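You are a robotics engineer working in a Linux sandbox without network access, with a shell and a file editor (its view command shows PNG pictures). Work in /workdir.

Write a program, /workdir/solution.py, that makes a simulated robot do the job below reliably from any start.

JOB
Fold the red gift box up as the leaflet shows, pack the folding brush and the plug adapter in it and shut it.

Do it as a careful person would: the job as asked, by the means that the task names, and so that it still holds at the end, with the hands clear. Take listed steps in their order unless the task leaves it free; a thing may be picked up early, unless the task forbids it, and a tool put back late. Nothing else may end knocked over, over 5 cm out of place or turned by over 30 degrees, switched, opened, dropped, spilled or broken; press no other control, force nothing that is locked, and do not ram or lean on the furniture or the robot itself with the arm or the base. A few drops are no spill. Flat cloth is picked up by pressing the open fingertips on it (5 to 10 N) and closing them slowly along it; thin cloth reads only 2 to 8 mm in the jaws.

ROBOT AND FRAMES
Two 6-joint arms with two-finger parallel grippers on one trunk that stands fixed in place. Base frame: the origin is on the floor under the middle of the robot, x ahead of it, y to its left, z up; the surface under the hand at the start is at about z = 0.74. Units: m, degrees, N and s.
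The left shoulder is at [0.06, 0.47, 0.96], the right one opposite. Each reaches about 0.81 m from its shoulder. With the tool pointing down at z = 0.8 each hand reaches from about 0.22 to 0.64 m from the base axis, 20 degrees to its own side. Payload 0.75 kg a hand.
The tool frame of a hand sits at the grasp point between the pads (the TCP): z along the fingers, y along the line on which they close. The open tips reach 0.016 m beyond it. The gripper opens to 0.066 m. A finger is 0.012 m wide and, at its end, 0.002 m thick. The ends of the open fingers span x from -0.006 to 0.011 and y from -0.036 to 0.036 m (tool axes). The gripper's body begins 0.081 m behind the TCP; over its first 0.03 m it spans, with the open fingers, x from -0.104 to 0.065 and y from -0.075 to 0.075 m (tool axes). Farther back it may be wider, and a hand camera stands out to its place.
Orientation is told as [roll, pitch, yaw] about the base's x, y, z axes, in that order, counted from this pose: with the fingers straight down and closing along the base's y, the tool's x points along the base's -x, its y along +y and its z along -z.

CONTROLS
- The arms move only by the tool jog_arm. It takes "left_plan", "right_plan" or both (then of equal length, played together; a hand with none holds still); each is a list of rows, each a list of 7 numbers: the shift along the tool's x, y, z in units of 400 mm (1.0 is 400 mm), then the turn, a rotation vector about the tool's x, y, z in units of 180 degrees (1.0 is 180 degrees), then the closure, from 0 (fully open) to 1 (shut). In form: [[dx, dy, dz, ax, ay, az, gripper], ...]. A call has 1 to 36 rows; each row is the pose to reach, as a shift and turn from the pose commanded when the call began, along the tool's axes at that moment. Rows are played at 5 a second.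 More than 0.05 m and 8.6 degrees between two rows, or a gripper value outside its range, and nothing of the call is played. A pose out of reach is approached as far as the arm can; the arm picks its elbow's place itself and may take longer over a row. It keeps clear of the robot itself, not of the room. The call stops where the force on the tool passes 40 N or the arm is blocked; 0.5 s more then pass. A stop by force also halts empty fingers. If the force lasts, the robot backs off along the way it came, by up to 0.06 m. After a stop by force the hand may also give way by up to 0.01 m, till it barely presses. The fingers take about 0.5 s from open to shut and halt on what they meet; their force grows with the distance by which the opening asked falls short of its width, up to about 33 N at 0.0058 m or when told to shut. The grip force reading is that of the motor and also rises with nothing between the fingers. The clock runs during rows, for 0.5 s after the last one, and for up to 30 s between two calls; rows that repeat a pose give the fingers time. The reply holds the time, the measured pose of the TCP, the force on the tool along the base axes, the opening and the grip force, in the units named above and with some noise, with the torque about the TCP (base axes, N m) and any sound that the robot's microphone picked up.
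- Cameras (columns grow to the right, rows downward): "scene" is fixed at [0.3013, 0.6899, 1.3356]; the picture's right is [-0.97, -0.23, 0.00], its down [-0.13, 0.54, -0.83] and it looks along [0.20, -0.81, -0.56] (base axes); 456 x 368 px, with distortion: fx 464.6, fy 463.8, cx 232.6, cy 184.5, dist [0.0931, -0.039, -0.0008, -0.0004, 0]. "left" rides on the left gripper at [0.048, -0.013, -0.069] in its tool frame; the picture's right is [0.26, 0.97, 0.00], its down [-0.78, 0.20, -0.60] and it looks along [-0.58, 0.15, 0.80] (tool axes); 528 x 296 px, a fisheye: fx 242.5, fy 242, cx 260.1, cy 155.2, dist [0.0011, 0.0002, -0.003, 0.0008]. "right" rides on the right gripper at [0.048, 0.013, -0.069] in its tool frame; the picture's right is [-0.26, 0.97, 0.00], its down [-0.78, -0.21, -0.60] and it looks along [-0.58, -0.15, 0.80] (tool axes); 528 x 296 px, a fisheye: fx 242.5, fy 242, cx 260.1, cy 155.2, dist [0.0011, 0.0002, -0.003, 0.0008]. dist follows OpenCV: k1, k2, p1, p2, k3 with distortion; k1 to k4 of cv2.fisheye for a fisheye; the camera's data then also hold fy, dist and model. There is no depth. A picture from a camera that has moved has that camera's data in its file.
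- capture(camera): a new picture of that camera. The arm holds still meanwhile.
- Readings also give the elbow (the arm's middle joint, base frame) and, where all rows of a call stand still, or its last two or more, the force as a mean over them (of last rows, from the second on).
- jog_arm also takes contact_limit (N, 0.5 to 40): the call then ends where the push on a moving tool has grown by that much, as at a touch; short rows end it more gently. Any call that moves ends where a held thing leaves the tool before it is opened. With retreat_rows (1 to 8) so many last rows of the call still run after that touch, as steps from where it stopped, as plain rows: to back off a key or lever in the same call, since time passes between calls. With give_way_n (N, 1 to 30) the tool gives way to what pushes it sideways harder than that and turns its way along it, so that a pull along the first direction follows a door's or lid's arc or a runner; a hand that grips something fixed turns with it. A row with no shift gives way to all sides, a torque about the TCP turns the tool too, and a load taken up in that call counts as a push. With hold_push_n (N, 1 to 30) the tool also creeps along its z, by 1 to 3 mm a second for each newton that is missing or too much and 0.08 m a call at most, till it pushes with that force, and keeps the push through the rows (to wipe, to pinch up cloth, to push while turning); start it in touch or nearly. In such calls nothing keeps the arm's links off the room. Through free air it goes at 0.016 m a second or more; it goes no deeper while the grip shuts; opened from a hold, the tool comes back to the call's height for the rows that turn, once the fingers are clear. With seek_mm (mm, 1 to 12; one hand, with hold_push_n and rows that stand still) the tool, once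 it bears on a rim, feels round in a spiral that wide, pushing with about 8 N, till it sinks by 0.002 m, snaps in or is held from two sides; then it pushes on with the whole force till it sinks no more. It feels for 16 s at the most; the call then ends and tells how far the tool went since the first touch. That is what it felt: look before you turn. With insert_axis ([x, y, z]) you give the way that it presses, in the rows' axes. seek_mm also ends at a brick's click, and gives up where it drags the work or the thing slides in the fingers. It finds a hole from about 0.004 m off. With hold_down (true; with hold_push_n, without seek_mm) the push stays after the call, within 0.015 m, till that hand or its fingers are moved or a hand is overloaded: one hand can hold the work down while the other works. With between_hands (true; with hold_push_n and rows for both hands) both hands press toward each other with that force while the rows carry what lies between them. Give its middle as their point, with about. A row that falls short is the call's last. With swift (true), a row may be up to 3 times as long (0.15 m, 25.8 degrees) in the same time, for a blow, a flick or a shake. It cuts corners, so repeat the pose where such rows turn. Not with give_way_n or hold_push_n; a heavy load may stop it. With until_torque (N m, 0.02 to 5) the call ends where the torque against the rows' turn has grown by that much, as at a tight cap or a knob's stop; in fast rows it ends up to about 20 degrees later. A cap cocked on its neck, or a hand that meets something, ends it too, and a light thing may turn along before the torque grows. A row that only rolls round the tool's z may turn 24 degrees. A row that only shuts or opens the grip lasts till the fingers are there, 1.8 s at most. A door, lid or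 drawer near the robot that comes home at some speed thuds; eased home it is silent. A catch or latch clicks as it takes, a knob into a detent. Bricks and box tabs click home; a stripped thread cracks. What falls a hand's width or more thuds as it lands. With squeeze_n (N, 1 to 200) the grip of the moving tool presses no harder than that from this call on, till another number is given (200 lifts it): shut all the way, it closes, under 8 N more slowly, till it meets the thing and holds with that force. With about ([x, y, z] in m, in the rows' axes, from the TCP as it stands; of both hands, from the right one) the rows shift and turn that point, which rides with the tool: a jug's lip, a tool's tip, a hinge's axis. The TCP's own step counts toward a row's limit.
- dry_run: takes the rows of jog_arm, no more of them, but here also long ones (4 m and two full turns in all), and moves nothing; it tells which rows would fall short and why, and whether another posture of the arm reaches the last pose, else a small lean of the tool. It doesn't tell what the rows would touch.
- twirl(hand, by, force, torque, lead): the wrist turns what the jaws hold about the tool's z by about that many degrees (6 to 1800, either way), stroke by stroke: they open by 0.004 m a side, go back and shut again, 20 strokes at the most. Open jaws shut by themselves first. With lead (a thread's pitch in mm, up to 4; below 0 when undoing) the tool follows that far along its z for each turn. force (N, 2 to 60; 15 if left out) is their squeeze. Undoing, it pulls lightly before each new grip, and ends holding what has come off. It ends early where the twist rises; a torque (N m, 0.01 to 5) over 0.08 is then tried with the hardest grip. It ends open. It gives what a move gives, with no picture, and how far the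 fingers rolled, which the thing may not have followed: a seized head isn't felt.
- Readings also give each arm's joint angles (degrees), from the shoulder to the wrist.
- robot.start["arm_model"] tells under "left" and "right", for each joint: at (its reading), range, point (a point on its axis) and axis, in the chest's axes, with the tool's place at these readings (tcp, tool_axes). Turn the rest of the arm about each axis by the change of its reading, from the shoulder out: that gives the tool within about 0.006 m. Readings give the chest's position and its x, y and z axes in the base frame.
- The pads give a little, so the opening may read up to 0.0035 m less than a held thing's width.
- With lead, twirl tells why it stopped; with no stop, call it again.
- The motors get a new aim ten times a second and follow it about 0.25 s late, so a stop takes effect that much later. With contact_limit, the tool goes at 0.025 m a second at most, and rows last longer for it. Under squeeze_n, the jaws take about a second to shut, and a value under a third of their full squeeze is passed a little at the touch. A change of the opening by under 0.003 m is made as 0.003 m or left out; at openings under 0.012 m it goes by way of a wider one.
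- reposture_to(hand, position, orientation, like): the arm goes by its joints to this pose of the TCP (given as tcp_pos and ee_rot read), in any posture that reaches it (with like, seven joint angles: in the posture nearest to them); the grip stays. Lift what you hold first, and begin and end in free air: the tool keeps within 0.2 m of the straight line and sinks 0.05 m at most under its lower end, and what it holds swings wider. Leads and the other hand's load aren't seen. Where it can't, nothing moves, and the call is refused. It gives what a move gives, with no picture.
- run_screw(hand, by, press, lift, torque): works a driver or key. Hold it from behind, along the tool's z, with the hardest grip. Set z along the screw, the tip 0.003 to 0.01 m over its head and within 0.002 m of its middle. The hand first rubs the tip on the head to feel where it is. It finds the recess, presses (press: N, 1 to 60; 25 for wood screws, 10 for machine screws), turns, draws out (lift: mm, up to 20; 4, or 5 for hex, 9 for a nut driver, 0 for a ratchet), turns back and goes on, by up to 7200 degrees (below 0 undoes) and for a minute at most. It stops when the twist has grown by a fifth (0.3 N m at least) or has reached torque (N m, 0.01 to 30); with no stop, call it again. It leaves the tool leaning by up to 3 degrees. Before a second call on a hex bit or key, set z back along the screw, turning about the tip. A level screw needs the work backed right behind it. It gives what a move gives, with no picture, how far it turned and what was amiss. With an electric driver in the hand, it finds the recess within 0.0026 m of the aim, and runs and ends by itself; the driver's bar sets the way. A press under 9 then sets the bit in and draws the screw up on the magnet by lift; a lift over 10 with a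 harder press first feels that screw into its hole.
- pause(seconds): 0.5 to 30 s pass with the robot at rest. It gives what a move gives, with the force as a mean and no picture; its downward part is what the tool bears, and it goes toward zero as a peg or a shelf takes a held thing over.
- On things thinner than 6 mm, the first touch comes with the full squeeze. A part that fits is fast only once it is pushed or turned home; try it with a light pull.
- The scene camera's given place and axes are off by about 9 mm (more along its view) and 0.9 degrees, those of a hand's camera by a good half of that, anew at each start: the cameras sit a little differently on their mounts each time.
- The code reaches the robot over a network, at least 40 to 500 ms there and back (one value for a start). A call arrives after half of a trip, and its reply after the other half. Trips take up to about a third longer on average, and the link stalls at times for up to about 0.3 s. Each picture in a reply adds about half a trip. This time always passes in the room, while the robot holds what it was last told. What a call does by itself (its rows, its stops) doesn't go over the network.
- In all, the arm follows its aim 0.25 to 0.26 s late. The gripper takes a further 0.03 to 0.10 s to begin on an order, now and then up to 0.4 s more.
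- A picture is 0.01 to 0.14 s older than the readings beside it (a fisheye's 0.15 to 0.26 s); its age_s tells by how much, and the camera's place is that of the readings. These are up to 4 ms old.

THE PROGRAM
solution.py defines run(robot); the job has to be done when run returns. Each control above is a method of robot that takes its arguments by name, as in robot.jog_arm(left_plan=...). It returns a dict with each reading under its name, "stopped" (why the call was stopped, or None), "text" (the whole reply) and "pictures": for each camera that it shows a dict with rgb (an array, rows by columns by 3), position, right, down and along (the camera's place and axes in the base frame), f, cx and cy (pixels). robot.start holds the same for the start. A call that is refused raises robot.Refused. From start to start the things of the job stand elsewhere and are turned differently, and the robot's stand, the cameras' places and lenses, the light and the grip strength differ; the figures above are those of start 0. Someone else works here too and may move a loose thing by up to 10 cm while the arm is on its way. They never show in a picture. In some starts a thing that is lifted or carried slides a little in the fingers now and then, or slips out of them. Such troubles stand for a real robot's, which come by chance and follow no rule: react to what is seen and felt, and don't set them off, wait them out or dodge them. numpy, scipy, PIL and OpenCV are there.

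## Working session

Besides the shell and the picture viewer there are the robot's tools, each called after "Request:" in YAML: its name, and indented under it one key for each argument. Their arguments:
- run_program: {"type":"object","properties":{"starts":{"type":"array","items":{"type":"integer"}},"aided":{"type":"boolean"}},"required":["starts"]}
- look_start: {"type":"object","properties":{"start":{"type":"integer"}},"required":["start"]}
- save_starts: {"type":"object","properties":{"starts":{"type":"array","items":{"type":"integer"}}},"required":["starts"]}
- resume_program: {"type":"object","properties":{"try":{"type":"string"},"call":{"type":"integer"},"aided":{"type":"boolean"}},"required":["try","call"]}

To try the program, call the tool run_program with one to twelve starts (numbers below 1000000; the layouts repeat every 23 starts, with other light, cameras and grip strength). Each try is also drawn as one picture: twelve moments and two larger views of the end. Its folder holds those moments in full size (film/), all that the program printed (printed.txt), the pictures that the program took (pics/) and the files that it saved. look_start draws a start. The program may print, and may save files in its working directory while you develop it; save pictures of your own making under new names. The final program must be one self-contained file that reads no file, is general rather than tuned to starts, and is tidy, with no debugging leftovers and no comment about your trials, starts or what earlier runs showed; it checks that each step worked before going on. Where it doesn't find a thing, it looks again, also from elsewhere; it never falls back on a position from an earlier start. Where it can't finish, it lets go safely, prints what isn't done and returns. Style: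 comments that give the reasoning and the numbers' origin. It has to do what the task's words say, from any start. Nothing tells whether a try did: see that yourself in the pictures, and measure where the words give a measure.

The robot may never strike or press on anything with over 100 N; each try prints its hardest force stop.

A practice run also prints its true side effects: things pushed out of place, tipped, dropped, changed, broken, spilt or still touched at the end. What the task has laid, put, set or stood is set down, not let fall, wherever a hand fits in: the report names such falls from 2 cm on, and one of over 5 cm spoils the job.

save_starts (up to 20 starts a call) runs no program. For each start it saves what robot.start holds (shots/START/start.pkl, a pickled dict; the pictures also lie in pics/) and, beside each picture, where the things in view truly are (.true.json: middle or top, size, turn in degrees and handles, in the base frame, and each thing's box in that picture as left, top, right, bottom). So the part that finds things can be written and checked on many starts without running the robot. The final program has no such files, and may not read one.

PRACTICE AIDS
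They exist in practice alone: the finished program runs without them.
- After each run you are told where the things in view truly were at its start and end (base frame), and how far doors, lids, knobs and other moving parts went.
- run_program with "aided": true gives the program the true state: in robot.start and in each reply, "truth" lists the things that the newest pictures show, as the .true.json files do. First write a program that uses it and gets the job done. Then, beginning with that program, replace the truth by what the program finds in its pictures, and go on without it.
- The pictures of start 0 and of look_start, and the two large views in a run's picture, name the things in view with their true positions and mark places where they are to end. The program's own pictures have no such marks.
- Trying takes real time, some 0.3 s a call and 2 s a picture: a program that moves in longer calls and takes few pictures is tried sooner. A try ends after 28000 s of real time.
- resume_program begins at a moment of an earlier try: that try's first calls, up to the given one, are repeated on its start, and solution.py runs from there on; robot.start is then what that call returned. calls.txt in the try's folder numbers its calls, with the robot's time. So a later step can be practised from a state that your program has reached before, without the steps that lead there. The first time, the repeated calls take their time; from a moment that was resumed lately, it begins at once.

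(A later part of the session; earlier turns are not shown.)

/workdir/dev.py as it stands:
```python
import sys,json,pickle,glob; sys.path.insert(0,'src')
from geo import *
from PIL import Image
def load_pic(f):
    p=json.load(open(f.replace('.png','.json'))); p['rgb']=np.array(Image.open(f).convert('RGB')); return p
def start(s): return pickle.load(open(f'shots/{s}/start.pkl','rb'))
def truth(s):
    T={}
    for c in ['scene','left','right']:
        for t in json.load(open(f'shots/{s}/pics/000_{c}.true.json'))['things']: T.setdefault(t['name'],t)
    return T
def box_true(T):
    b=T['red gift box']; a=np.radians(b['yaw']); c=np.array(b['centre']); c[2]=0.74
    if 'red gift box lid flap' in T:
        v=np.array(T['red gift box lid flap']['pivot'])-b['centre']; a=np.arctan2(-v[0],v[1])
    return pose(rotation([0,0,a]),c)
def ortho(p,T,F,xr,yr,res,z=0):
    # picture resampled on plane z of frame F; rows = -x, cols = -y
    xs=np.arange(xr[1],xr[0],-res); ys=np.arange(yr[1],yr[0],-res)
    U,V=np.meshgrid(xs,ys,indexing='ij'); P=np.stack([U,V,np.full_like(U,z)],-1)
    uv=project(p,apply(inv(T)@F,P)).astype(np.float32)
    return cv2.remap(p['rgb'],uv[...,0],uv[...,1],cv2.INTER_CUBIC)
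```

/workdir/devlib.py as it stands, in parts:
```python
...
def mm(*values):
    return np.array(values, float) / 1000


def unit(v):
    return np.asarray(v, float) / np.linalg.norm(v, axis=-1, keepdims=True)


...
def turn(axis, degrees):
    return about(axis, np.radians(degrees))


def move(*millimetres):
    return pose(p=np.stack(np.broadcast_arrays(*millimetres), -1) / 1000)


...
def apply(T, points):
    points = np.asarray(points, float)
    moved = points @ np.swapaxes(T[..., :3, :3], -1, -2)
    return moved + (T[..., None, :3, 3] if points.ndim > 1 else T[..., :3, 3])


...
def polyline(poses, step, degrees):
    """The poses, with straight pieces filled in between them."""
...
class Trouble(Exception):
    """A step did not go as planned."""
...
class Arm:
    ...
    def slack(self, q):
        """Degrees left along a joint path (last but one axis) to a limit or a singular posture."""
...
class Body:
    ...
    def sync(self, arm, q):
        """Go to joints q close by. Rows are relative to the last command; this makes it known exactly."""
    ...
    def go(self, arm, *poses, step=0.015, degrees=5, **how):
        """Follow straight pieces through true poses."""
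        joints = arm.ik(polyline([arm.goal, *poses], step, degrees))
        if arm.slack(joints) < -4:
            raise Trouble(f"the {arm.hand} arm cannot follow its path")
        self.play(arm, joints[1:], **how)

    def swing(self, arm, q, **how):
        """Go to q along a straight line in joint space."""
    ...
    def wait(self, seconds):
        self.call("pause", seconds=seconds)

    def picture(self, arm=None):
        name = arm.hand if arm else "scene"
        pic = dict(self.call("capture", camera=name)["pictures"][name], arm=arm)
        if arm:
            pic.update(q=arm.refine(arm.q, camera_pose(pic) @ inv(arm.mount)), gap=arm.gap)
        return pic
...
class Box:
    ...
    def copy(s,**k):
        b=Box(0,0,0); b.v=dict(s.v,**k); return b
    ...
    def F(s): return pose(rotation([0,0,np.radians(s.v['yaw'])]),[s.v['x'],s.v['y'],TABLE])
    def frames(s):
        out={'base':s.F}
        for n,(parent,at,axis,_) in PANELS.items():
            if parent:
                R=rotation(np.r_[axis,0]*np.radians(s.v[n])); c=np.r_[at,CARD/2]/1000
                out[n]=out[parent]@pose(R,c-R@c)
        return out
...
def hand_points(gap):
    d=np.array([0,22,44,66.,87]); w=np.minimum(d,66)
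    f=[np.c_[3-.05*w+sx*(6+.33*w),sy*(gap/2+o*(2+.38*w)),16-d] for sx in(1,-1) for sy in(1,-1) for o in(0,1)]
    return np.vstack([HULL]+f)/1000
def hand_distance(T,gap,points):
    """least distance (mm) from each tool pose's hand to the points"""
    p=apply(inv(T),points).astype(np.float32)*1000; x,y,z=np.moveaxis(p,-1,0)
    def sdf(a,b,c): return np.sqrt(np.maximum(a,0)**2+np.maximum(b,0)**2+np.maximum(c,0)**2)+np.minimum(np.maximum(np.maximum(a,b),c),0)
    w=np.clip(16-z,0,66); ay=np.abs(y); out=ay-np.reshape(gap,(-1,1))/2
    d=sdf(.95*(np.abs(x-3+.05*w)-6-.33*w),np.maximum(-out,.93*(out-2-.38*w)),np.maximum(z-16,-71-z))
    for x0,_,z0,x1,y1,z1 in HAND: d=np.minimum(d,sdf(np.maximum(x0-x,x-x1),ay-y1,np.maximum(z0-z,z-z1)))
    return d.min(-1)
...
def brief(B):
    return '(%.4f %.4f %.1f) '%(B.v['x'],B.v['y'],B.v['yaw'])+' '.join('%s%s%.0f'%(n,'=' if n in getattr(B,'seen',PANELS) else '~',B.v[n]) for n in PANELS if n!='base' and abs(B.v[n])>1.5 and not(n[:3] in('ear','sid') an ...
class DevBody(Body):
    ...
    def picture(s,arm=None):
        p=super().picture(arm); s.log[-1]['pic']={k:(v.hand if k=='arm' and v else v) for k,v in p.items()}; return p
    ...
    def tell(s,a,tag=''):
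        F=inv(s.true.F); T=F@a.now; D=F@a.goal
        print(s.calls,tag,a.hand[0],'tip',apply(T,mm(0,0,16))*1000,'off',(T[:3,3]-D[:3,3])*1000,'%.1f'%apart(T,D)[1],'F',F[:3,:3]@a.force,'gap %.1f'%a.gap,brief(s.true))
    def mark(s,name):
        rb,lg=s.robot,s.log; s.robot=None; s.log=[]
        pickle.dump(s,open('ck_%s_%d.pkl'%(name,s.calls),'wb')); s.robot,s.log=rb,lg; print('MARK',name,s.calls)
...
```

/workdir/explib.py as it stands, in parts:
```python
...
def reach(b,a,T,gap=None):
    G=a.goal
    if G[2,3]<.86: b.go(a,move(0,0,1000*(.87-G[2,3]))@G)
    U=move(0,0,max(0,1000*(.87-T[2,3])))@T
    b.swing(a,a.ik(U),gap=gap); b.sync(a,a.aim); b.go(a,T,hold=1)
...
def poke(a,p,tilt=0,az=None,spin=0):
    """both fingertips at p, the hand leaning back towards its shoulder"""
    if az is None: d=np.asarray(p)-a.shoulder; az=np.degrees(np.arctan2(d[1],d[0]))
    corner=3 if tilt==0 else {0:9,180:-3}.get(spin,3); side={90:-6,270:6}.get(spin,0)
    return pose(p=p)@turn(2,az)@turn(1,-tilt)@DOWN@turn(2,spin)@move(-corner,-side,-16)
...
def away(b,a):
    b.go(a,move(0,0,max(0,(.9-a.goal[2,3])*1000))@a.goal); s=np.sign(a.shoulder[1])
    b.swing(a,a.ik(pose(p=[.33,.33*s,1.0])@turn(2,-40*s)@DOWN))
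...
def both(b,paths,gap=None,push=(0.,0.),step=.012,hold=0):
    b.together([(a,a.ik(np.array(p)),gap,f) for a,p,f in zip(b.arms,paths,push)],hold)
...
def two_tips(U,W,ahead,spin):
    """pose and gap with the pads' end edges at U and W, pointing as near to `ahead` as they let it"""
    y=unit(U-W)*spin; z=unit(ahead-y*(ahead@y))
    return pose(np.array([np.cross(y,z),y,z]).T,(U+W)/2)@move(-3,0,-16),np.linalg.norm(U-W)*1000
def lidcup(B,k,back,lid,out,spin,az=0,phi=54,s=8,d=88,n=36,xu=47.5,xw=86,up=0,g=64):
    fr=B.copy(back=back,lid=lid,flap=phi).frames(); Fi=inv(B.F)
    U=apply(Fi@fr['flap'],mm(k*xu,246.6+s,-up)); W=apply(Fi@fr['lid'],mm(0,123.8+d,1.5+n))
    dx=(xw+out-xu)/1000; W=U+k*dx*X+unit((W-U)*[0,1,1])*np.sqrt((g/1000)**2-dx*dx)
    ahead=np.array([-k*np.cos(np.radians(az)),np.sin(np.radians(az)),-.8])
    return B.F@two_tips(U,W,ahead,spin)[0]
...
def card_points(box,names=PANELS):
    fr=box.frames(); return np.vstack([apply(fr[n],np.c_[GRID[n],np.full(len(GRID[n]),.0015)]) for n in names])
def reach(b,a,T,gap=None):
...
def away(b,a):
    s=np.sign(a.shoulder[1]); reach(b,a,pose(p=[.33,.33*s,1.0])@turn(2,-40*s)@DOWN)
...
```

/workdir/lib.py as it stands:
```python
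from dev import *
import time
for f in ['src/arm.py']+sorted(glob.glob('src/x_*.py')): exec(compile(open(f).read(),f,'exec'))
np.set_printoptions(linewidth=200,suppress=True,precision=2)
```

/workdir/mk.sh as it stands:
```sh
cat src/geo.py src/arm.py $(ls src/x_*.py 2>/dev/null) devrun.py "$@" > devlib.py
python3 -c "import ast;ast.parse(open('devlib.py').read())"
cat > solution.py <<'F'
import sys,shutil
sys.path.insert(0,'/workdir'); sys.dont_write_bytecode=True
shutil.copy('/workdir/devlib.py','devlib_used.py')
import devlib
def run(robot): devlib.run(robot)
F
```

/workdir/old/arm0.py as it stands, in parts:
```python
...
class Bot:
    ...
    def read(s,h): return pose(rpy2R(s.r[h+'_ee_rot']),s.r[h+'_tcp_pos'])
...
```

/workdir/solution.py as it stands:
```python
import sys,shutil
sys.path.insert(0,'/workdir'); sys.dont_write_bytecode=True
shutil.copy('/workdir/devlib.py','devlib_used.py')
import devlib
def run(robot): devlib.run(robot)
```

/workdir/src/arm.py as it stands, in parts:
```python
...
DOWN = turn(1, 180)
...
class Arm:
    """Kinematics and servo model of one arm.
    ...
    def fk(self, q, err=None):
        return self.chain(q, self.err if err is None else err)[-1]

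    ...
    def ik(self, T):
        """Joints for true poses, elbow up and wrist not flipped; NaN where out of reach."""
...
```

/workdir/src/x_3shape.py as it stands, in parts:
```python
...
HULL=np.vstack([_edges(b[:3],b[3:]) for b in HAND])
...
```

Request:
resume_program:
  try: "060_start8"
  call: 523
  aided: true

```text
start 8: the program ran to its end; ended at 1253 s after 18 calls; force stops 0; side effects: none; picture: runs/061_start8/film.png
truly, at the start (base frame, m): red gift box middle [0.355, -0.144, 0.741], turned 2.0 degrees; folding brush middle [0.575, -0.019, 0.75], turned 47.0 degrees; red gift box inside top [0.355, -0.142, 0.743], turned 2.0 degrees; plug adapter middle [0.59, -0.214, 0.751], turned -128.0 degrees; red gift box lid middle [0.348, 0.041, 0.741], turned to -0.0 degrees (shut 90.0, open 0.0); red gift box back wall middle [0.352, -0.049, 0.741], turned to -0.0 degrees (shut 90.0, open 0.0); red gift box lid flap middle [0.344, 0.126, 0.741], turned to -0.0 degrees (shut 90.0, open 0.0); red gift box right lid wing middle [0.456, 0.049, 0.741], turned to 0.0 degrees (shut 90.0, open 0.0); red gift box left lid wing middle [0.24, 0.04, 0.741], turned to 0.0 degrees (shut 90.0, open 0.0); red gift box right back ear middle [0.472, -0.047, 0.741], turned to 0.0 degrees (shut 90.0, open 0.0); red gift box left back ear middle [0.232, -0.056, 0.741], turned to 0.0 degrees (shut 90.0, open 0.0); short finger middle [0.465, 0.195, 0.76], turned -90.0 degrees; red gift box inner wall middle [0.362, -0.302, 0.741], turned to -0.0 degrees (shut 90.0, open 0.0); red gift box wall top middle [0.361, -0.271, 0.741], turned to -0.0 degrees (shut 90.0, open 0.0); red gift box front wall middle [0.359, -0.239, 0.741], turned to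 -0.0 degrees (shut 90.0, open 0.0); red gift box right side middle [0.475, -0.139, 0.741], turned to -0.0 degrees (shut 90.0, open 0.0)
truly, at the end (base frame, m): red gift box middle [0.359, -0.017, 0.741], turned 90.0 degrees; red gift box left lid wing middle [0.359, -0.105, 0.792], turned to 88.1 degrees (shut 90.0, open 0.0); red gift box right lid wing middle [0.36, 0.071, 0.792], turned to 88.4 degrees (shut 90.0, open 0.0); red gift box lid middle [0.352, -0.017, 0.812], turned to 78.1 degrees (shut 90.0, open 0.0); red gift box left side middle [0.359, -0.108, 0.77], turned to 89.8 degrees (shut 90.0, open 0.0); red gift box lid flap middle [0.43, -0.017, 0.81], turned to 52.3 degrees (shut 90.0, open 0.0); red gift box right side middle [0.359, 0.075, 0.77], turned to 90.3 degrees (shut 90.0, open 0.0); red gift box wall top middle [0.422, -0.017, 0.799], turned to 81.4 degrees (shut 90.0, open 0.0); red gift box left back ear middle [0.295, -0.079, 0.77], turned to 89.6 degrees (shut 90.0, open 0.0); red gift box front wall middle [0.426, -0.017, 0.77], turned to 89.6 degrees (shut 90.0, open 0.0); red gift box back wall middle [0.292, -0.017, 0.77], turned to 89.5 degrees (shut 90.0, open 0.0); short finger middle [0.465, 0.195, 0.76], turned -90.0 degrees; long finger middle [0.515, 0.195, 0.766], turned -90.0 degrees; long finger middle [0.465, 0.245, 0.766], turned -90.0 degrees; long finger middle [0.565, 0.195, 0.766], turned -90.0 degrees; short finger middle [0.515, 0.245, 0.76], turned -90.0 degrees
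truly, parts that move: red gift box lid turns from 90 (shut) to 0 (open) degrees: -0 at the start, -0.1 to 78.1 on the way, 78.1 at the end; red gift box back wall turns from 90 (shut) to 0 (open) degrees: -0 at the start, -0 to 90.4 on the way, 89.5 at the end; red gift box lid flap turns from 90 (shut) to 0 (open) degrees: -0 at the start, -0 to 64.2 on the way, 52.3 at the end; red gift box right lid wing turns from 90 (shut) to 0 (open) degrees: 0 at the start, 0 to 94.9 on the way, 88.4 at the end; red gift box left lid wing turns from 90 (shut) to 0 (open) degrees: 0 at the start, 0 to 95.7 on the way, 88.1 at the end; red gift box right back ear turns from 90 (shut) to 0 (open) degrees: 0 at the start, 0 to 90 on the way, 90 at the end; red gift box left back ear turns from 90 (shut) to 0 (open) degrees: 0 at the start, 0 to 90 on the way, 89.6 at the end; red gift box inner wall turns from 90 (shut) to 0 (open) degrees: -0 at the start, -0 to 98.8 on the way, 97.8 at the end
(0.3611 -0.0175 89.6) front=90 rim=81 inner~98 back=90 lid=60 flap=52 wingR~95 wingL=95
525 (90, 60, 22) l tip [ 76.3 -48.7 109. ] off [-0.7 -0.9  1. ] 0.5 F [6.  6.2 0.7] gap 63.8 (0.3603 -0.0170 89.9) front=90 rim=81 inner~98 back=90 lid=59 flap=52 wingR=89 wingL=88
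527 (90, 70, 22) l tip [ 76.6 -55.9  89.4] off [-0.7 -1.1  1.5] 0.4 F [6.6 8.7 1. ] gap 63.8 (0.3601 -0.0170 89.7) front=90 rim=81 inner~98 back=90 lid=69 flap=52 wingR=89 wingL=88
529 (90, 78, 22) l tip [ 76.8 -60.2  72.7] off [-0.3 -1.6  1.5] 0.2 F [4.4 5.9 2.4] gap 63.8 (0.3594 -0.0169 89.8) front=90 rim=81 inner~98 back=90 lid=78 flap=52 wingR=88 wingL=88
531 (90, 78, 22) l tip [ 76.6 -60.8  72.2] off [-0.5 -2.1  1. ] 0.3 F [4.2 5.6 0.9] gap 63.8 (0.3593 -0.0169 89.8) front=90 rim=81 inner~98 back=90 lid=78 flap=52 wingR=88 wingL=88
533 (90, 60, 22) l tip [ 76.  -50.2 109. ] off [-0.9 -0.9  1.1] 0.1 F [-7.  -8.3 -1.5] gap 63.8 (0.3588 -0.0169 89.9) front=90 rim=81 inner~98 back=90 lid=78 flap=52 wingR=88 wingL=88
535 (90, 48, 22) l tip [ 75.9 -37.6 131. ] off [-0.9 -1.   1.1] 0.3 F [-7.  -7.5 -0.7] gap 63.8 (0.3588 -0.0169 89.9) front=90 rim=81 inner~98 back=90 lid=78 flap=52 wingR=88 wingL=88
537 (90, 40, 22) l tip [ 75.9 -26.3 143.2] off [-0.9 -0.6  0.3] 0.2 F [-4.6 -6.4 -0.8] gap 63.8 (0.3588 -0.0169 89.9) front=90 rim=81 inner~98 back=90 lid=78 flap=52 wingR=88 wingL=88
539 (90, 33, 22) l tip [ 75.8 -15.1 153.2] off [-1.  -0.5  0.3] 0.1 F [-5.2 -7.  -1.1] gap 63.8 (0.3588 -0.0169 89.9) front=90 rim=81 inner~98 back=90 lid=78 flap=52 wingR=88 wingL=88
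541 later l tip [ 76.2 -14.1 153.9] off [-0.6  0.5  1. ] 0.1 F [-4.8 -5.6 -0.7] gap 63.8 (0.3588 -0.0169 89.9) front=90 rim=81 inner~98 back=90 lid=78 flap=52 wingR=88 wingL=88
```

```bash
cd /workdir && cat >> explib.py <<'E'
def tuck(B,lid,phi,over,lean,spin,x=15,s=33,g=62,off=0):
    fr=B.copy(back=90,lid=lid,flap=phi).frames(); Fi=inv(B.F)
    W=apply(Fi@fr['flap'],mm(x,246.6+s,-off))
    Lf=Fi@fr['lid']; n=-Lf[:3,2]; h=(W-Lf[:3,3])@n-over/1000   # height of W over the lid's top
    c=np.clip(-h/(g/1000),-1,1); U=W+g/1000*(c*n-np.sqrt(1-c*c)*Lf[:3,1])
    y=unit(U-W); down=np.cross(y,X); ahead=down*np.cos(np.radians(lean))-X*np.sin(np.radians(lean))
    return B.F@move(0,0,6*abs(np.sin(np.radians(lean))))@two_tips(U,W,ahead,spin)[0]
def backstop(B,y,tilt,az,spin,x=-10):
    return B.F@move(x,y,35)@turn(2,-az)@turn(1,-tilt)@DOWN@turn(2,spin)@move(-3,0,-16)
TK=[(60,45,25),(60,70,15),(60,95,5),(60,112,2),(63,112,0),(66,110,0),(70,105,0),(74,101,0)]
E
cat > t2.py <<'E'
from lib import *
exec(open('explib.py').read())
S=start(8); arms=[Arm(h,S) for h in('left','right')]
def dense(keys): return np.vstack([np.linspace(a,b,5) for a,b in zip(keys,keys[1:])])
B=Box(.36,-.018,90).copy(back=90,lid=60,flap=54,wingR=88,wingL=88,front=90,rim=81,inner=98,sideL=90,sideR=90,earFL=90,earFR=90,earBL=90,earBR=90)
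a=arms[0]
for lean in(0,15,25,35):
    print(lean,[round(float(a.slack(a.ik(np.array([tuck(B,*q,lean,spin) for q in dense(TK)]))))) for spin in(1,-1)])
for q in TK: T=inv(B.F)@tuck(B,*q,25,1); print(q,apply(T,mm([3,31,16],[3,-31,16])).ravel()*1000,T[:3,2])
W={sp:np.array([tuck(B,*q,25,sp) for q in TK]) for sp in(1,-1)}
a=arms[1]
for tilt in(35,50):
  for az in(25,45):
    print(tilt,az,[(round(float(a.slack(a.ik(T[None])))),round(float(hand_distance(T[None],0,card_points(B))[0])),[round(float(hand_distance(W[sp],62,apply(T,hand_points(0))).min())) for sp in(1,-1)],np.round(apply(T,HULL)[:,[0,2]].min(0),2)) for T in[backstop(B,70,tilt,az,s) for s in(0,180)]])
E
python3 t2.py
```

```text
0 [-99, -99]
15 [3, -5]
25 [25, 22]
35 [33, 33]
(60, 45, 25) [ 15.   -14.58 138.74  15.   -72.11 115.64] [-0.42  0.34 -0.84]
(60, 70, 15) [ 15.    -7.57 123.15  15.   -66.09 102.67] [-0.42  0.3  -0.86]
(60, 95, 5) [ 15.     5.98 103.78  15.   -55.15  93.46] [-0.42  0.15 -0.89]
(60, 112, 2) [ 15.    15.92  94.58  15.   -45.93  90.27] [-0.42  0.06 -0.9 ]
(63, 112, 0) [ 15.    14.5   89.52  15.   -47.29  84.34] [-0.42  0.08 -0.9 ]
(66, 110, 0) [ 15.    11.89  87.29  15.   -49.48  78.47] [-0.42  0.13 -0.9 ]
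(70, 105, 0) [ 15.     7.15  84.53  15.   -53.26  70.59] [-0.42  0.2  -0.88]
(74, 101, 0) [ 15.     3.23  81.04  15.   -55.91  62.44] [-0.42  0.27 -0.86]
35 25 [(-5, -4, [11, 4], array([-103.22,   22.57])), (-6, -3, [43, 41], array([-103.91,   12.64]))]
35 45 [(6, -2, [9, 2], array([-129.02,   22.57])), (6, -1, [49, 48], array([-138.05,   12.64]))]
50 25 [(-1, -2, [51, 44], array([-109.12,   -1.71])), (2, -2, [65, 65], array([-110.42,  -26.25]))]
50 45 [(20, 1, [48, 42], array([-156.83,   -1.71])), (20, 1, [68, 68], array([-162.29,  -26.25]))]
```

```bash
cd /workdir && cat > exp2.py <<'E'
def body(b,resumed):
    L,R=b.arms
    B=b.true; print(brief(B)); phi=B.v['flap']
    def P(k,*q,**v): return lidcup(B,k,*q,-k,15,phi=phi,**v)
    both(b,[[P(k,90,60,o) for o in(5,11,17,22)]+[P(k,90,60,22,up=u) for u in(10,20,30)] for k in(1,-1)],hold=1)
    B=b.true; b.tell(L,'free')
    reach(b,R,backstop(B,85,50,45,180),0); b.go(R,backstop(B,68,50,45,180),step=.004,hold=1); b.picture(); b.tell(R,'stop'); b.mark('stop')
    B=b.true
    def P(l,f,o,s=33,**v): return tuck(B,l,f,o,28,1,s=s,**v)
    keys=[(60,45,25,33),(60,70,15,33),(60,95,5,33),(60,112,2,33),(63,112,0,33),(66,110,0,33),(71,104,0,28)]
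    reach(b,L,P(*keys[0],off=4),62)
    for k0,k1 in zip(keys,keys[1:]):
        b.go(L,*[P(*q) for q in np.linspace(k0,k1,6)[1:]],hold=1,push=(2*B.F[:3,1]*(k1[1]>80)-3*Z*(k1[2]<1))); b.picture(); b.tell(L,str(k1))
    b.go(L,move(0,0,30)@L.goal,gap=66); b.picture(); b.tell(L,'off'); b.mark('tucked')
    away(b,R); B=b.true
    def Q(l): return poke(L,apply(B.copy(lid=l).frames()['lid'],mm(15,123.8+108,0)),28)
    b.go(L,move(0,0,20)@L.goal,gap=0); reach(b,L,Q(B.v['lid']-5),0)
    for l in(80,86,90,92):
        b.go(L,Q(l),push=4,step=.004,hold=2); b.picture(); b.tell(L,str(l))
    b.wait(5); away(b,L); b.wait(20); b.picture(); b.tell(L,'end')
E
sh mk.sh explib.py exp2.py; cp runs/060_start8/ck_in_523.pkl resume.pkl
```

```text
(no output)
```

Request:
resume_program:
  try: "060_start8"
  call: 523
  aided: true

```text
start 8: the program ran to its end; ended at 1313 s after 42 calls; force stops 0; side effects: none; picture: runs/062_start8/film.png
truly, at the start (base frame, m): red gift box middle [0.355, -0.144, 0.741], turned 2.0 degrees; folding brush middle [0.575, -0.019, 0.75], turned 47.0 degrees; red gift box inside top [0.355, -0.142, 0.743], turned 2.0 degrees; plug adapter middle [0.59, -0.214, 0.751], turned -128.0 degrees; red gift box lid middle [0.348, 0.041, 0.741], turned to -0.0 degrees (shut 90.0, open 0.0); red gift box back wall middle [0.352, -0.049, 0.741], turned to -0.0 degrees (shut 90.0, open 0.0); red gift box lid flap middle [0.344, 0.126, 0.741], turned to -0.0 degrees (shut 90.0, open 0.0); red gift box right lid wing middle [0.456, 0.049, 0.741], turned to 0.0 degrees (shut 90.0, open 0.0); red gift box left lid wing middle [0.24, 0.04, 0.741], turned to 0.0 degrees (shut 90.0, open 0.0); red gift box right back ear middle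 [0.472, -0.047, 0.741], turned to 0.0 degrees (shut 90.0, open 0.0); red gift box left back ear middle [0.232, -0.056, 0.741], turned to 0.0 degrees (shut 90.0, open 0.0); short finger middle [0.465, 0.195, 0.76], turned -90.0 degrees; red gift box inner wall middle [0.362, -0.302, 0.741], turned to -0.0 degrees (shut 90.0, open 0.0); red gift box wall top middle [0.361, -0.271, 0.741], turned to -0.0 degrees (shut 90.0, open 0.0); red gift box front wall middle [0.359, -0.239, 0.741], turned to -0.0 degrees (shut 90.0, open 0.0); red gift box right side middle [0.475, -0.139, 0.741], turned to -0.0 degrees (shut 90.0, open 0.0)
truly, at the end (base frame, m): red gift box middle [0.345, 0.068, 0.741], turned 66.0 degrees; folding brush middle [0.315, 0.074, 0.753], turned -114.0 degrees; red gift box inside top [0.344, 0.068, 0.743], turned 66.0 degrees; plug adapter middle [0.377, 0.093, 0.754], turned 156.0 degrees; red gift box right lid wing middle [0.289, 0.198, 0.85], turned to 64.8 degrees (shut 90.0, open 0.0); red gift box lid flap middle [0.231, 0.119, 0.92], turned to 52.0 degrees (shut 90.0, open 0.0); red gift box lid middle [0.233, 0.118, 0.842], turned to 28.9 degrees (shut 90.0, open 0.0); long finger middle [0.465, 0.245, 0.766], turned -90.0 degrees; red gift box right back ear middle [0.313, 0.151, 0.77], turned to 88.4 degrees (shut 90.0, open 0.0); red gift box right side middle [0.383, 0.151, 0.77], turned to 89.8 degrees (shut 90.0, open 0.0); short finger middle [0.465, 0.195, 0.76], turned -90.0 degrees; center button middle [0.45, 0.455, 0.749], turned -90.0 degrees; short finger middle [0.515, 0.245, 0.76], turned -90.0 degrees; long finger middle [0.515, 0.195, 0.766], turned -90.0 degrees; red gift box back wall middle [0.267, 0.103, 0.762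], turned to 45.6 degrees (shut 90.0, open 0.0); short finger middle [0.565, 0.245, 0.76], turned -90.0 degrees
truly, parts that move: red gift box lid turns from 90 (shut) to 0 (open) degrees: -0 at the start, -0 to 59.5 on the way, 28.9 at the end; red gift box back wall turns from 90 (shut) to 0 (open) degrees: -0 at the start, -0 to 90.4 on the way, 45.6 at the end; red gift box lid flap turns from 90 (shut) to 0 (open) degrees: -0 at the start, -0 to 52.8 on the way, 52 at the end; red gift box right lid wing turns from 90 (shut) to 0 (open) degrees: 0 at the start, 0 to 93.6 on the way, 64.8 at the end; red gift box left lid wing turns from 90 (shut) to 0 (open) degrees: 0 at the start, 0 to 95.2 on the way, 64.6 at the end; red gift box right back ear turns from 90 (shut) to 0 (open) degrees: 0 at the start, 0 to 90 on the way, 88.4 at the end; red gift box left back ear turns from 90 (shut) to 0 (open) degrees: 0 at the start, 0 to 90 on the way, 89.2 at the end; red gift box inner wall turns from 90 (shut) to 0 (open) degrees: -0 at the start, -0 to 97.8 on the way, 97.7 at the end
75 89.7) front=90 rim=81 inner=98 back=87 lid=47 flap=53 wingR=88 wingL=87
route right -5 40 90
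530 stop r tip [-74.2   3.4  99.9] off [-2.6  7.8 67.3] 0.8 F [-4.8  4.9  7.2] gap 0.0 (0.3014 0.0426 78.3) front=90 rim=81 inner=98 back=50 lid=32 flap=53 wingR~88 wingL=68
MARK stop 530
route left 58 0 0
534 (60, 70, 15, 33) l tip [ 17.3 -37.2 112.6] off [ 0.1 -0.9  0.7] 0.2 F [-3.5 -7.6 -2. ] gap 63.8 (0.3016 0.0430 78.2) front=90 rim=81 inner=98 back=50 lid=32 flap=53 wingR=70 wingL=68
536 (60, 95, 5, 33) l tip [ 13.6 -16.6  96.6] off [-3.7  7.4 -0.9] 1.4 F [-4.3 -7.4 -2.5] gap 63.8 (0.3016 0.0431 78.2) front=90 rim=81 inner=98 back=50 lid=32 flap=53 wingR=70 wingL=68
538 (60, 112, 2, 33) l tip [13.7 -7.2 90.2] off [-3.3  7.2 -1. ] 1.3 F [-2.9 -6.2 -1.4] gap 63.8 (0.3017 0.0432 78.2) front=90 rim=81 inner=98 back=50 lid=32 flap=53 wingR=70 wingL=68
540 (63, 112, 0, 33) l tip [16.1 -6.9 80.4] off [-1.   8.7 -5.3] 1.8 F [3.5 4.6 0.6] gap 63.8 (0.3017 0.0433 78.1) front=90 rim=81 inner=98 back=50 lid=32 flap=53 wingR=70 wingL=68
542 (66, 110, 0, 33) l tip [15.2 -9.6 76.4] off [-1.9  8.4 -5.3] 1.8 F [2.8 5.5 1.3] gap 63.8 (0.3018 0.0433 78.1) front=90 rim=81 inner=98 back=51 lid=32 flap=53 wingR=70 wingL=68
544 (71, 104, 0, 28) l tip [ 15.3 -13.   71.3] off [-1.7  9.  -5.9] 1.8 F [3.5 5.9 1. ] gap 63.8 (0.3018 0.0434 78.2) front=90 rim=81 inner=98 back=51 lid=32 flap=53 wingR=70 wingL=68
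546 off l tip [ 17.  -21.9 106.6] off [ 0.2  0.5 -0.6] 0.2 F [ 1.2  1.2 -4.5] gap 63.8 (0.3018 0.0434 78.1) front=90 rim=81 inner=98 back=51 lid=32 flap=53 wingR=70 wingL=68
MARK tucked 546
route right -14 0 0
route left -1 0 90
554 80 l tip [ 12.6  36.6 127.5] off [ 2.9  3.2 -6.1] 1.4 F [4.3 4.6 0.3] gap 0.0 (0.3063 0.0467 77.4) front=90 rim=81 inner=98 back=81 lid=40 flap=52 wingR=70 wingL=68
556 86 l tip [ 12.   27.5 121.5] off [ 2.3  2.7 -4.7] 1.2 F [2.8 4.5 1.6] gap 0.0 (0.3063 0.0466 77.3) front=90 rim=81 inner=98 back=83 lid=45 flap=52 wingR=70 wingL=68
558 90 l tip [ 11.7  27.1 119.2] off [ 0.4  3.2 -1.5] 0.9 F [4.4 5.1 4.4] gap 0.0 (0.3102 0.0440 77.2) front=90 rim=82 inner=98 back=83 lid=46 flap=52 wingR=69 wingL=68
560 92 l tip [ 11.5  28.  116.8] off [-0.6  2.6 -1. ] 0.8 F [4.5 5.5 5.8] gap 0.0 (0.3139 0.0423 77.0) front=90 rim=82 inner=98 back=83 lid=46 flap=52 wingR=67 wingL=67
route left 1 0 0
565 end l tip [233.6 120.  248.3] off [ 0.8 -1.7  4.3] 0.8 F [-0.6 -0.3 -1.4] gap 0.0 (0.3453 0.0676 65.7) front~90 rim~82 inner~98 back=46 lid=29 flap=52 wingR=65 wingL~65
```

```bash
cd /workdir && cat runs/062_start8/printed.txt | sed 's/front.[0-9]* rim.[0-9]* inner.[0-9]* //' | head -4
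```

```text
(0.3611 -0.0175 89.6) back=90 lid=60 flap=52 wingR~95 wingL=95
524 free l tip [ 77.9 -58.5 135.8] off [ 0.2 -0.   0.1] 0.1 F [ 6.5  7.8 -0.5] gap 63.8 (0.3607 -0.0175 89.7) back=87 lid=47 flap=53 wingR=88 wingL=87
route right -5 40 90
530 stop r tip [-74.2   3.4  99.9] off [-2.6  7.8 67.3] 0.8 F [-4.8  4.9  7.2] gap 0.0 (0.3014 0.0426 78.3) back=50 lid=32 flap=53 wingR~88 wingL=68
```

```bash
cd /workdir && cat >> explib.py <<'E'
def reach(b,a,T,gap=None):
    import itertools
    o=b.arms[1-b.arms.index(a)]; pts=np.vstack([card_points(b.true),apply(o.goal,hand_points(o.gap))]); g=a.gap if gap is None else gap
    def ways(T,g):
        out=[]; d0=hand_distance(T[None],g,pts)[0]
        for back,up in((0,0),(0,50),(50,0),(50,50),(0,110),(90,0),(60,110)):
            A=move(0,0,up)@T@move(0,0,-back); P=polyline([T,A],.01,5); q=a.ik(P); d=hand_distance(P,g,pts)
            if a.slack(q)>0 and d.min()>min(d0,8)-1.5: out.append((back+up,A,q[-1]))
        return out
    out=[]
    for (c0,A,qa),(c1,Bq,qb) in itertools.product(ways(a.goal,a.gap),ways(T,g)):
        for h in(0,70,150):
            m=(qa+qb)/2
            if h: m=a.ik(move(0,0,h)@a.fk(m))
            q=np.vstack([np.linspace(qa,m,16),np.linspace(m,qb,16)])
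            if not a.slack(q)>0: continue
            d=hand_distance(a.fk(q),max(g,a.gap),pts).min()
            out.append((min(d,25)-(c0+c1+h)/100,d,c0,c1,h,A,m,qb))
    _,d,c0,c1,h,A,m,qb=max(out,key=lambda o:o[0]); print('route',a.hand,round(float(d)),c0,c1,h)
    if d<10: raise Trouble('no route')
    if c0: b.go(a,A)
    if h: b.swing(a,m)
    b.swing(a,qb,gap=gap); b.sync(a,a.aim)
    if c1: b.go(a,T,hold=1)
def backcup(B,lid,lean,spin,x=-35,d=48,g=60,y=68,up=0):
    U=apply(inv(B.F)@B.copy(back=90,lid=lid).frames()['lid'],mm(x,123.8+d,0)); dy=y/1000-U[1]
    W=U+[0,dy,-np.sqrt((g/1000)**2-dy*dy)]; down=np.cross(unit(W-U),X)
    return B.F@move(0,up*.5,up)@two_tips(U,W,down*np.cos(np.radians(lean))+X*np.sin(np.radians(lean)),spin)[0]@move(0,0,-6*np.tan(np.radians(lean))*.7)
E
cat > t2.py <<'E'
from lib import *
exec(open('explib.py').read())
S=start(8); arms=[Arm(h,S) for h in('left','right')]
B=Box(.36,-.018,90).copy(back=90,lid=60,flap=54,wingR=88,wingL=88,front=90,rim=81,inner=98,sideL=90,sideR=90,earFL=90,earFR=90,earBL=90,earBR=90)
W={sp:np.array([tuck(B,*q,28,sp,x=20) for q in TK]) for sp in(1,-1)}
L0=lidcup(B,1,90,60,22,-1,15)[None]
a=arms[1]
for lean in(0,15,30,45):
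    print(lean,[(round(float(a.slack(a.ik(T[None])))),round(float(hand_distance(T[None],60,card_points(B))[0]),1),[round(float(hand_distance(w,62,apply(T,hand_points(60))).min())) for w in(W[1],W[-1],L0)],np.round(apply(T,HULL/1000)[:,[0,2]].min(0),2)) for T in[backcup(B,60,lean,s) for s in(1,-1)]])
E
python3 t2.py; grep -n "HULL" src/x_3shape.py | head -3
```

```text
0 [(26, 2.4, [40, 38, 100], array([0.12, 0.81])), (44, 2.4, [35, 31, 98], array([0.12, 0.81]))]
15 [(28, 2.4, [44, 44, 104], array([0.12, 0.8 ])), (28, 2.4, [44, 44, 104], array([0.12, 0.8 ]))]
30 [(22, 2.5, [46, 46, 106], array([0.13, 0.79])), (22, 2.5, [46, 46, 106], array([0.13, 0.79]))]
45 [(3, 3.0, [48, 48, 108], array([0.16, 0.78])), (5, 3.1, [48, 48, 108], array([0.15, 0.78]))]
5:HULL=np.vstack([_edges(b[:3],b[3:]) for b in HAND])
9:    return np.vstack([HULL]+f)/1000
```

```bash
cd /workdir && cat > exp2.py <<'E'
def body(b,resumed):
    L,R=b.arms
    B=b.true; print(brief(B)); phi=B.v['flap']
    def P(k,*q,**v): return lidcup(B,k,*q,-k,15,phi=phi,**v)
    both(b,[[P(k,90,63,o) for o in(5,11,17,22)] for k in(1,-1)],hold=1)
    b.go(R,P(-1,90,63,22,up=25)); b.tell(L,'free')
    reach(b,R,backcup(B,62,20,-1,d=53,up=12),60); b.go(R,backcup(B,62,20,-1,d=53),step=.004,hold=1); b.picture(); b.tell(R,'stop')
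    b.go(L,P(1,90,63,22,up=25)); b.picture(); b.tell(L,'free'); b.mark('stop')
    B=b.true
    def P(l,f,o,s=33,**v): return tuck(B,l,f,o,28,1,s=s,x=20,**v)
    keys=[(60,45,25,33),(60,70,15,33),(60,95,5,33),(60,112,2,33),(63,112,0,33),(66,110,0,33),(71,104,0,28)]
    reach(b,L,P(*keys[0],off=4),62)
    for k0,k1 in zip(keys,keys[1:]):
        b.go(L,*[P(*q) for q in np.linspace(k0,k1,6)[1:]],hold=1,push=(2*B.F[:3,1]*(k1[1]>80)-3*Z*(k1[2]<1))); b.picture(); b.tell(L,str(k1))
    b.go(L,move(0,0,30)@L.goal,gap=66); b.picture(); b.tell(L,'off'); b.mark('tucked')
    away(b,R); B=b.true
    def Q(l): return poke(L,apply(B.copy(lid=l).frames()['lid'],mm(15,123.8+108,0)),28)
    b.go(L,move(0,0,20)@L.goal,gap=0); reach(b,L,Q(B.v['lid']-5),0)
    for l in(80,86,90,92):
        b.go(L,Q(l),push=4,step=.004,hold=2); b.picture(); b.tell(L,str(l))
    b.wait(5); away(b,L); b.wait(20); b.picture(); b.tell(L,'end')
E
sh mk.sh explib.py exp2.py; cp runs/060_start8/ck_in_523.pkl resume.pkl
```

```text
(no output)
```

Request:
resume_program:
  try: "060_start8"
  call: 523
  aided: true

```text
start 8: the program ran to its end; ended at 1317 s after 49 calls; force stops 0; side effects: none; picture: runs/063_start8/film.png
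truly, at the start (base frame, m): red gift box middle [0.355, -0.144, 0.741], turned 2.0 degrees; folding brush middle [0.575, -0.019, 0.75], turned 47.0 degrees; red gift box inside top [0.355, -0.142, 0.743], turned 2.0 degrees; plug adapter middle [0.59, -0.214, 0.751], turned -128.0 degrees; red gift box lid middle [0.348, 0.041, 0.741], turned to -0.0 degrees (shut 90.0, open 0.0); red gift box back wall middle [0.352, -0.049, 0.741], turned to -0.0 degrees (shut 90.0, open 0.0); red gift box lid flap middle [0.344, 0.126, 0.741], turned to -0.0 degrees (shut 90.0, open 0.0); red gift box right lid wing middle [0.456, 0.049, 0.741], turned to 0.0 degrees (shut 90.0, open 0.0); red gift box left lid wing middle [0.24, 0.04, 0.741], turned to 0.0 degrees (shut 90.0, open 0.0); red gift box right back ear middle [0.472, -0.047, 0.741], turned to 0.0 degrees (shut 90.0, open 0.0); red gift box left back ear middle [0.232, -0.056, 0.741], turned to 0.0 degrees (shut 90.0, open 0.0); short finger middle [0.465, 0.195, 0.76], turned -90.0 degrees; red gift box inner wall middle [0.362, -0.302, 0.741], turned to -0.0 degrees (shut 90.0, open 0.0); red gift box wall top middle [0.361, -0.271, 0.741], turned to -0.0 degrees (shut 90.0, open 0.0); red gift box front wall middle [0.359, -0.239, 0.741], turned to -0.0 degrees (shut 90.0, open 0.0); red gift box right side middle [0.475, -0.139, 0.741], turned to -0.0 degrees (shut 90.0, open 0.0)
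truly, at the end (base frame, m): red gift box middle [0.362, -0.014, 0.741], turned 92.0 degrees; long finger middle [0.465, 0.245, 0.766], turned -90.0 degrees; short finger middle [0.465, 0.195, 0.76], turned -90.0 degrees; short finger middle [0.515, 0.245, 0.76], turned -90.0 degrees; red gift box left side middle [0.365, -0.106, 0.77], turned to 89.7 degrees (shut 90.0, open 0.0); long finger middle [0.515, 0.195, 0.766], turned -90.0 degrees; red gift box right lid wing middle [0.354, 0.073, 0.775], turned to 88.3 degrees (shut 90.0, open 0.0); red gift box left back ear middle [0.301, -0.079, 0.77], turned to 89.5 degrees (shut 90.0, open 0.0); red gift box right side middle [0.358, 0.077, 0.77], turned to 90.2 degrees (shut 90.0, open 0.0); short finger middle [0.565, 0.245, 0.76], turned -90.0 degrees; air baffle middle [0.47, 0.535, 0.752], turned -90.0 degrees; long finger middle [0.565, 0.195, 0.766], turned -90.0 degrees; red gift box right back ear middle [0.296, 0.046, 0.77], turned to 89.5 degrees (shut 90.0, open 0.0); red gift box lid middle [0.355, -0.014, 0.796], turned to 94.0 degrees (shut 90.0, open 0.0); red gift box wall top middle [0.425, -0.012, 0.799], turned to 82.7 degrees (shut 90.0, open 0.0); red gift box back wall middle [0.294, -0.017, 0.77], turned to 88.5 degrees (shut 90.0, open 0.0)
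truly, parts that move: red gift box lid turns from 90 (shut) to 0 (open) degrees: -0 at the start, -0 to 94 on the way, 94 at the end; red gift box back wall turns from 90 (shut) to 0 (open) degrees: -0 at the start, -0 to 90.4 on the way, 88.5 at the end; red gift box lid flap turns from 90 (shut) to 0 (open) degrees: -0 at the start, -0 to 109.8 on the way, 84.8 at the end; red gift box right lid wing turns from 90 (shut) to 0 (open) degrees: 0 at the start, 0 to 93.6 on the way, 88.3 at the end; red gift box left lid wing turns from 90 (shut) to 0 (open) degrees: 0 at the start, 0 to 95.2 on the way, 88.2 at the end; red gift box right back ear turns from 90 (shut) to 0 (open) degrees: 0 at the start, 0 to 90 on the way, 89.5 at the end; red gift box left back ear turns from 90 (shut) to 0 (open) degrees: 0 at the start, 0 to 90 on the way, 89.5 at the end; red gift box inner wall turns from 90 (shut) to 0 (open) degrees: -0 at the start, -0 to 97.8 on the way, 97.5 at the end
=81 inner=98 back=90 lid=62 flap=52 wingR=89 wingL=88
533 free l tip [ 78.5 -61.8 123.8] off [ 1.  -0.1 -0.9] 0.1 F [ 6.2  8.5 -1.1] gap 63.8 (0.3594 -0.0173 89.7) front=90 rim=81 inner=98 back=90 lid=62 flap=52 wingR=89 wingL=88
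MARK stop 533
route left 52 50 50 0
539 (60, 70, 15, 33) l tip [ 21.2 -37.3 115.3] off [-0.  -2.2  3.4] 0.4 F [-6.7 -9.2 -0.5] gap 63.8 (0.3608 -0.0161 90.0) front=90 rim=81 inner=98 back=90 lid=61 flap=60 wingR=89 wingL=88
541 (60, 95, 5, 33) l tip [ 21.6 -25.4 101. ] off [ 1.  -1.5  3.5] 0.1 F [-5.3 -9.2 -0.7] gap 64.3 (0.3601 -0.0156 90.6) front=90 rim=81 inner=98 back=90 lid=62 flap=89 wingR=89 wingL=88
543 (60, 112, 2, 33) l tip [ 22.2 -20.3  94.6] off [ 2.  -4.7  3.3] 0.5 F [-3.9 -9.3  0.5] gap 64.3 (0.3594 -0.0152 91.1) front=90 rim=81 inner=98 back=90 lid=62 flap=100 wingR=88 wingL=88
545 (63, 112, 0, 33) l tip [ 22.3 -17.9  84.1] off [ 2.  -0.8 -1.6] 0.5 F [4.5 0.9 3.2] gap 64.3 (0.3592 -0.0152 91.2) front=90 rim=81 inner=98 back=90 lid=68 flap=110 wingR=88 wingL=88
547 (66, 110, 0, 33) l tip [ 21.6 -18.9  79.3] off [ 1.7  0.4 -2.4] 0.6 F [4.6 3.1 3.2] gap 64.3 (0.3593 -0.0149 91.3) front=90 rim=81 inner=98 back=89 lid=71 flap=110 wingR=88 wingL=88
549 (71, 104, 0, 28) l tip [ 21.5 -20.3  74.6] off [ 1.6  3.  -2.5] 0.7 F [6.3 4.3 4.5] gap 64.3 (0.3593 -0.0150 91.3) front=90 rim=81 inner=98 back=90 lid=72 flap=108 wingR=88 wingL=88
551 off l tip [ 19.6 -24.5 106.9] off [ 0.9 -1.8 -0.4] 0.2 F [ 1.3  0.3 -2.6] gap 63.8 (0.3602 -0.0142 92.1) front=90 rim=81 inner=98 back=88 lid=71 flap=98 wingR=88 wingL=88
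MARK tucked 551
route right 37 50 0 0
route left 29 0 50 0
560 80 l tip [  9.2 -37.   80.2] off [ 0.7  4.4 -6.1] 1.1 F [5.6 4.9 2.9] gap 0.0 (0.3604 -0.0142 92.2) front=90 rim=81 inner=98 back=88 lid=84 flap=94 wingR=88 wingL=88
562 86 l tip [  9.9 -39.   69.3] off [ 1.2  3.4 -5.8] 1.1 F [3.5 3.4 2.4] gap 0.0 (0.3614 -0.0143 92.1) front=90 rim=81 inner=98 back=88 lid=89 flap=90 wingR=88 wingL=88
564 90 l tip [  9.6 -39.8  63.1] off [ 0.6  2.8 -4.5] 0.9 F [-1.2 -0.7  3.4] gap 0.0 (0.3618 -0.0145 92.0) front=90 rim=81 inner=98 back=88 lid=92 flap=88 wingR=88 wingL=88
566 92 l tip [  9.6 -39.8  60.2] off [ 0.6  2.9 -3.6] 0.8 F [-0.9  0.4  5.1] gap 0.0 (0.3618 -0.0145 92.0) front=90 rim=82 inner=98 back=89 lid=94 flap=86 wingR=88 wingL=88
route left 54 50 0 0
572 end l tip [346.6  19.5 244.4] off [1.4 0.7 0.4] 0.3 F [-2.  -2.5  0.3] gap 0.0 (0.3617 -0.0142 92.1) front~90 rim=83 inner~98 back~88 lid=94 flap~85 wingR=88 wingL=88
```

```bash
cd /workdir && cat runs/063_start8/printed.txt | sed 's/front.[0-9]* rim.[0-9]* inner.[0-9]* //' | head -7
```

```text
(0.3611 -0.0175 89.6) back=90 lid=60 flap=52 wingR~95 wingL=95
525 free l tip [ 77.5 -52.1 103. ] off [-0.2 -1.2  0.9] 0.4 F [4. 5. 1.] gap 63.8 (0.3592 -0.0174 89.5) back=90 lid=62 flap=52 wingR=89 wingL=88
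route right 28 50 90 0
531 stop r tip [-31.1  45.5  69.8] off [1.4 1.7 1.1] 0.5 F [-5.1  3.6  3.8] gap 59.5 (0.3591 -0.0175 89.6) back=90 lid=62 flap=52 wingR=89 wingL=88
533 free l tip [ 78.5 -61.8 123.8] off [ 1.  -0.1 -0.9] 0.1 F [ 6.2  8.5 -1.1] gap 63.8 (0.3594 -0.0173 89.7) back=90 lid=62 flap=52 wingR=89 wingL=88
MARK stop 533
route left 52 50 50 0
```

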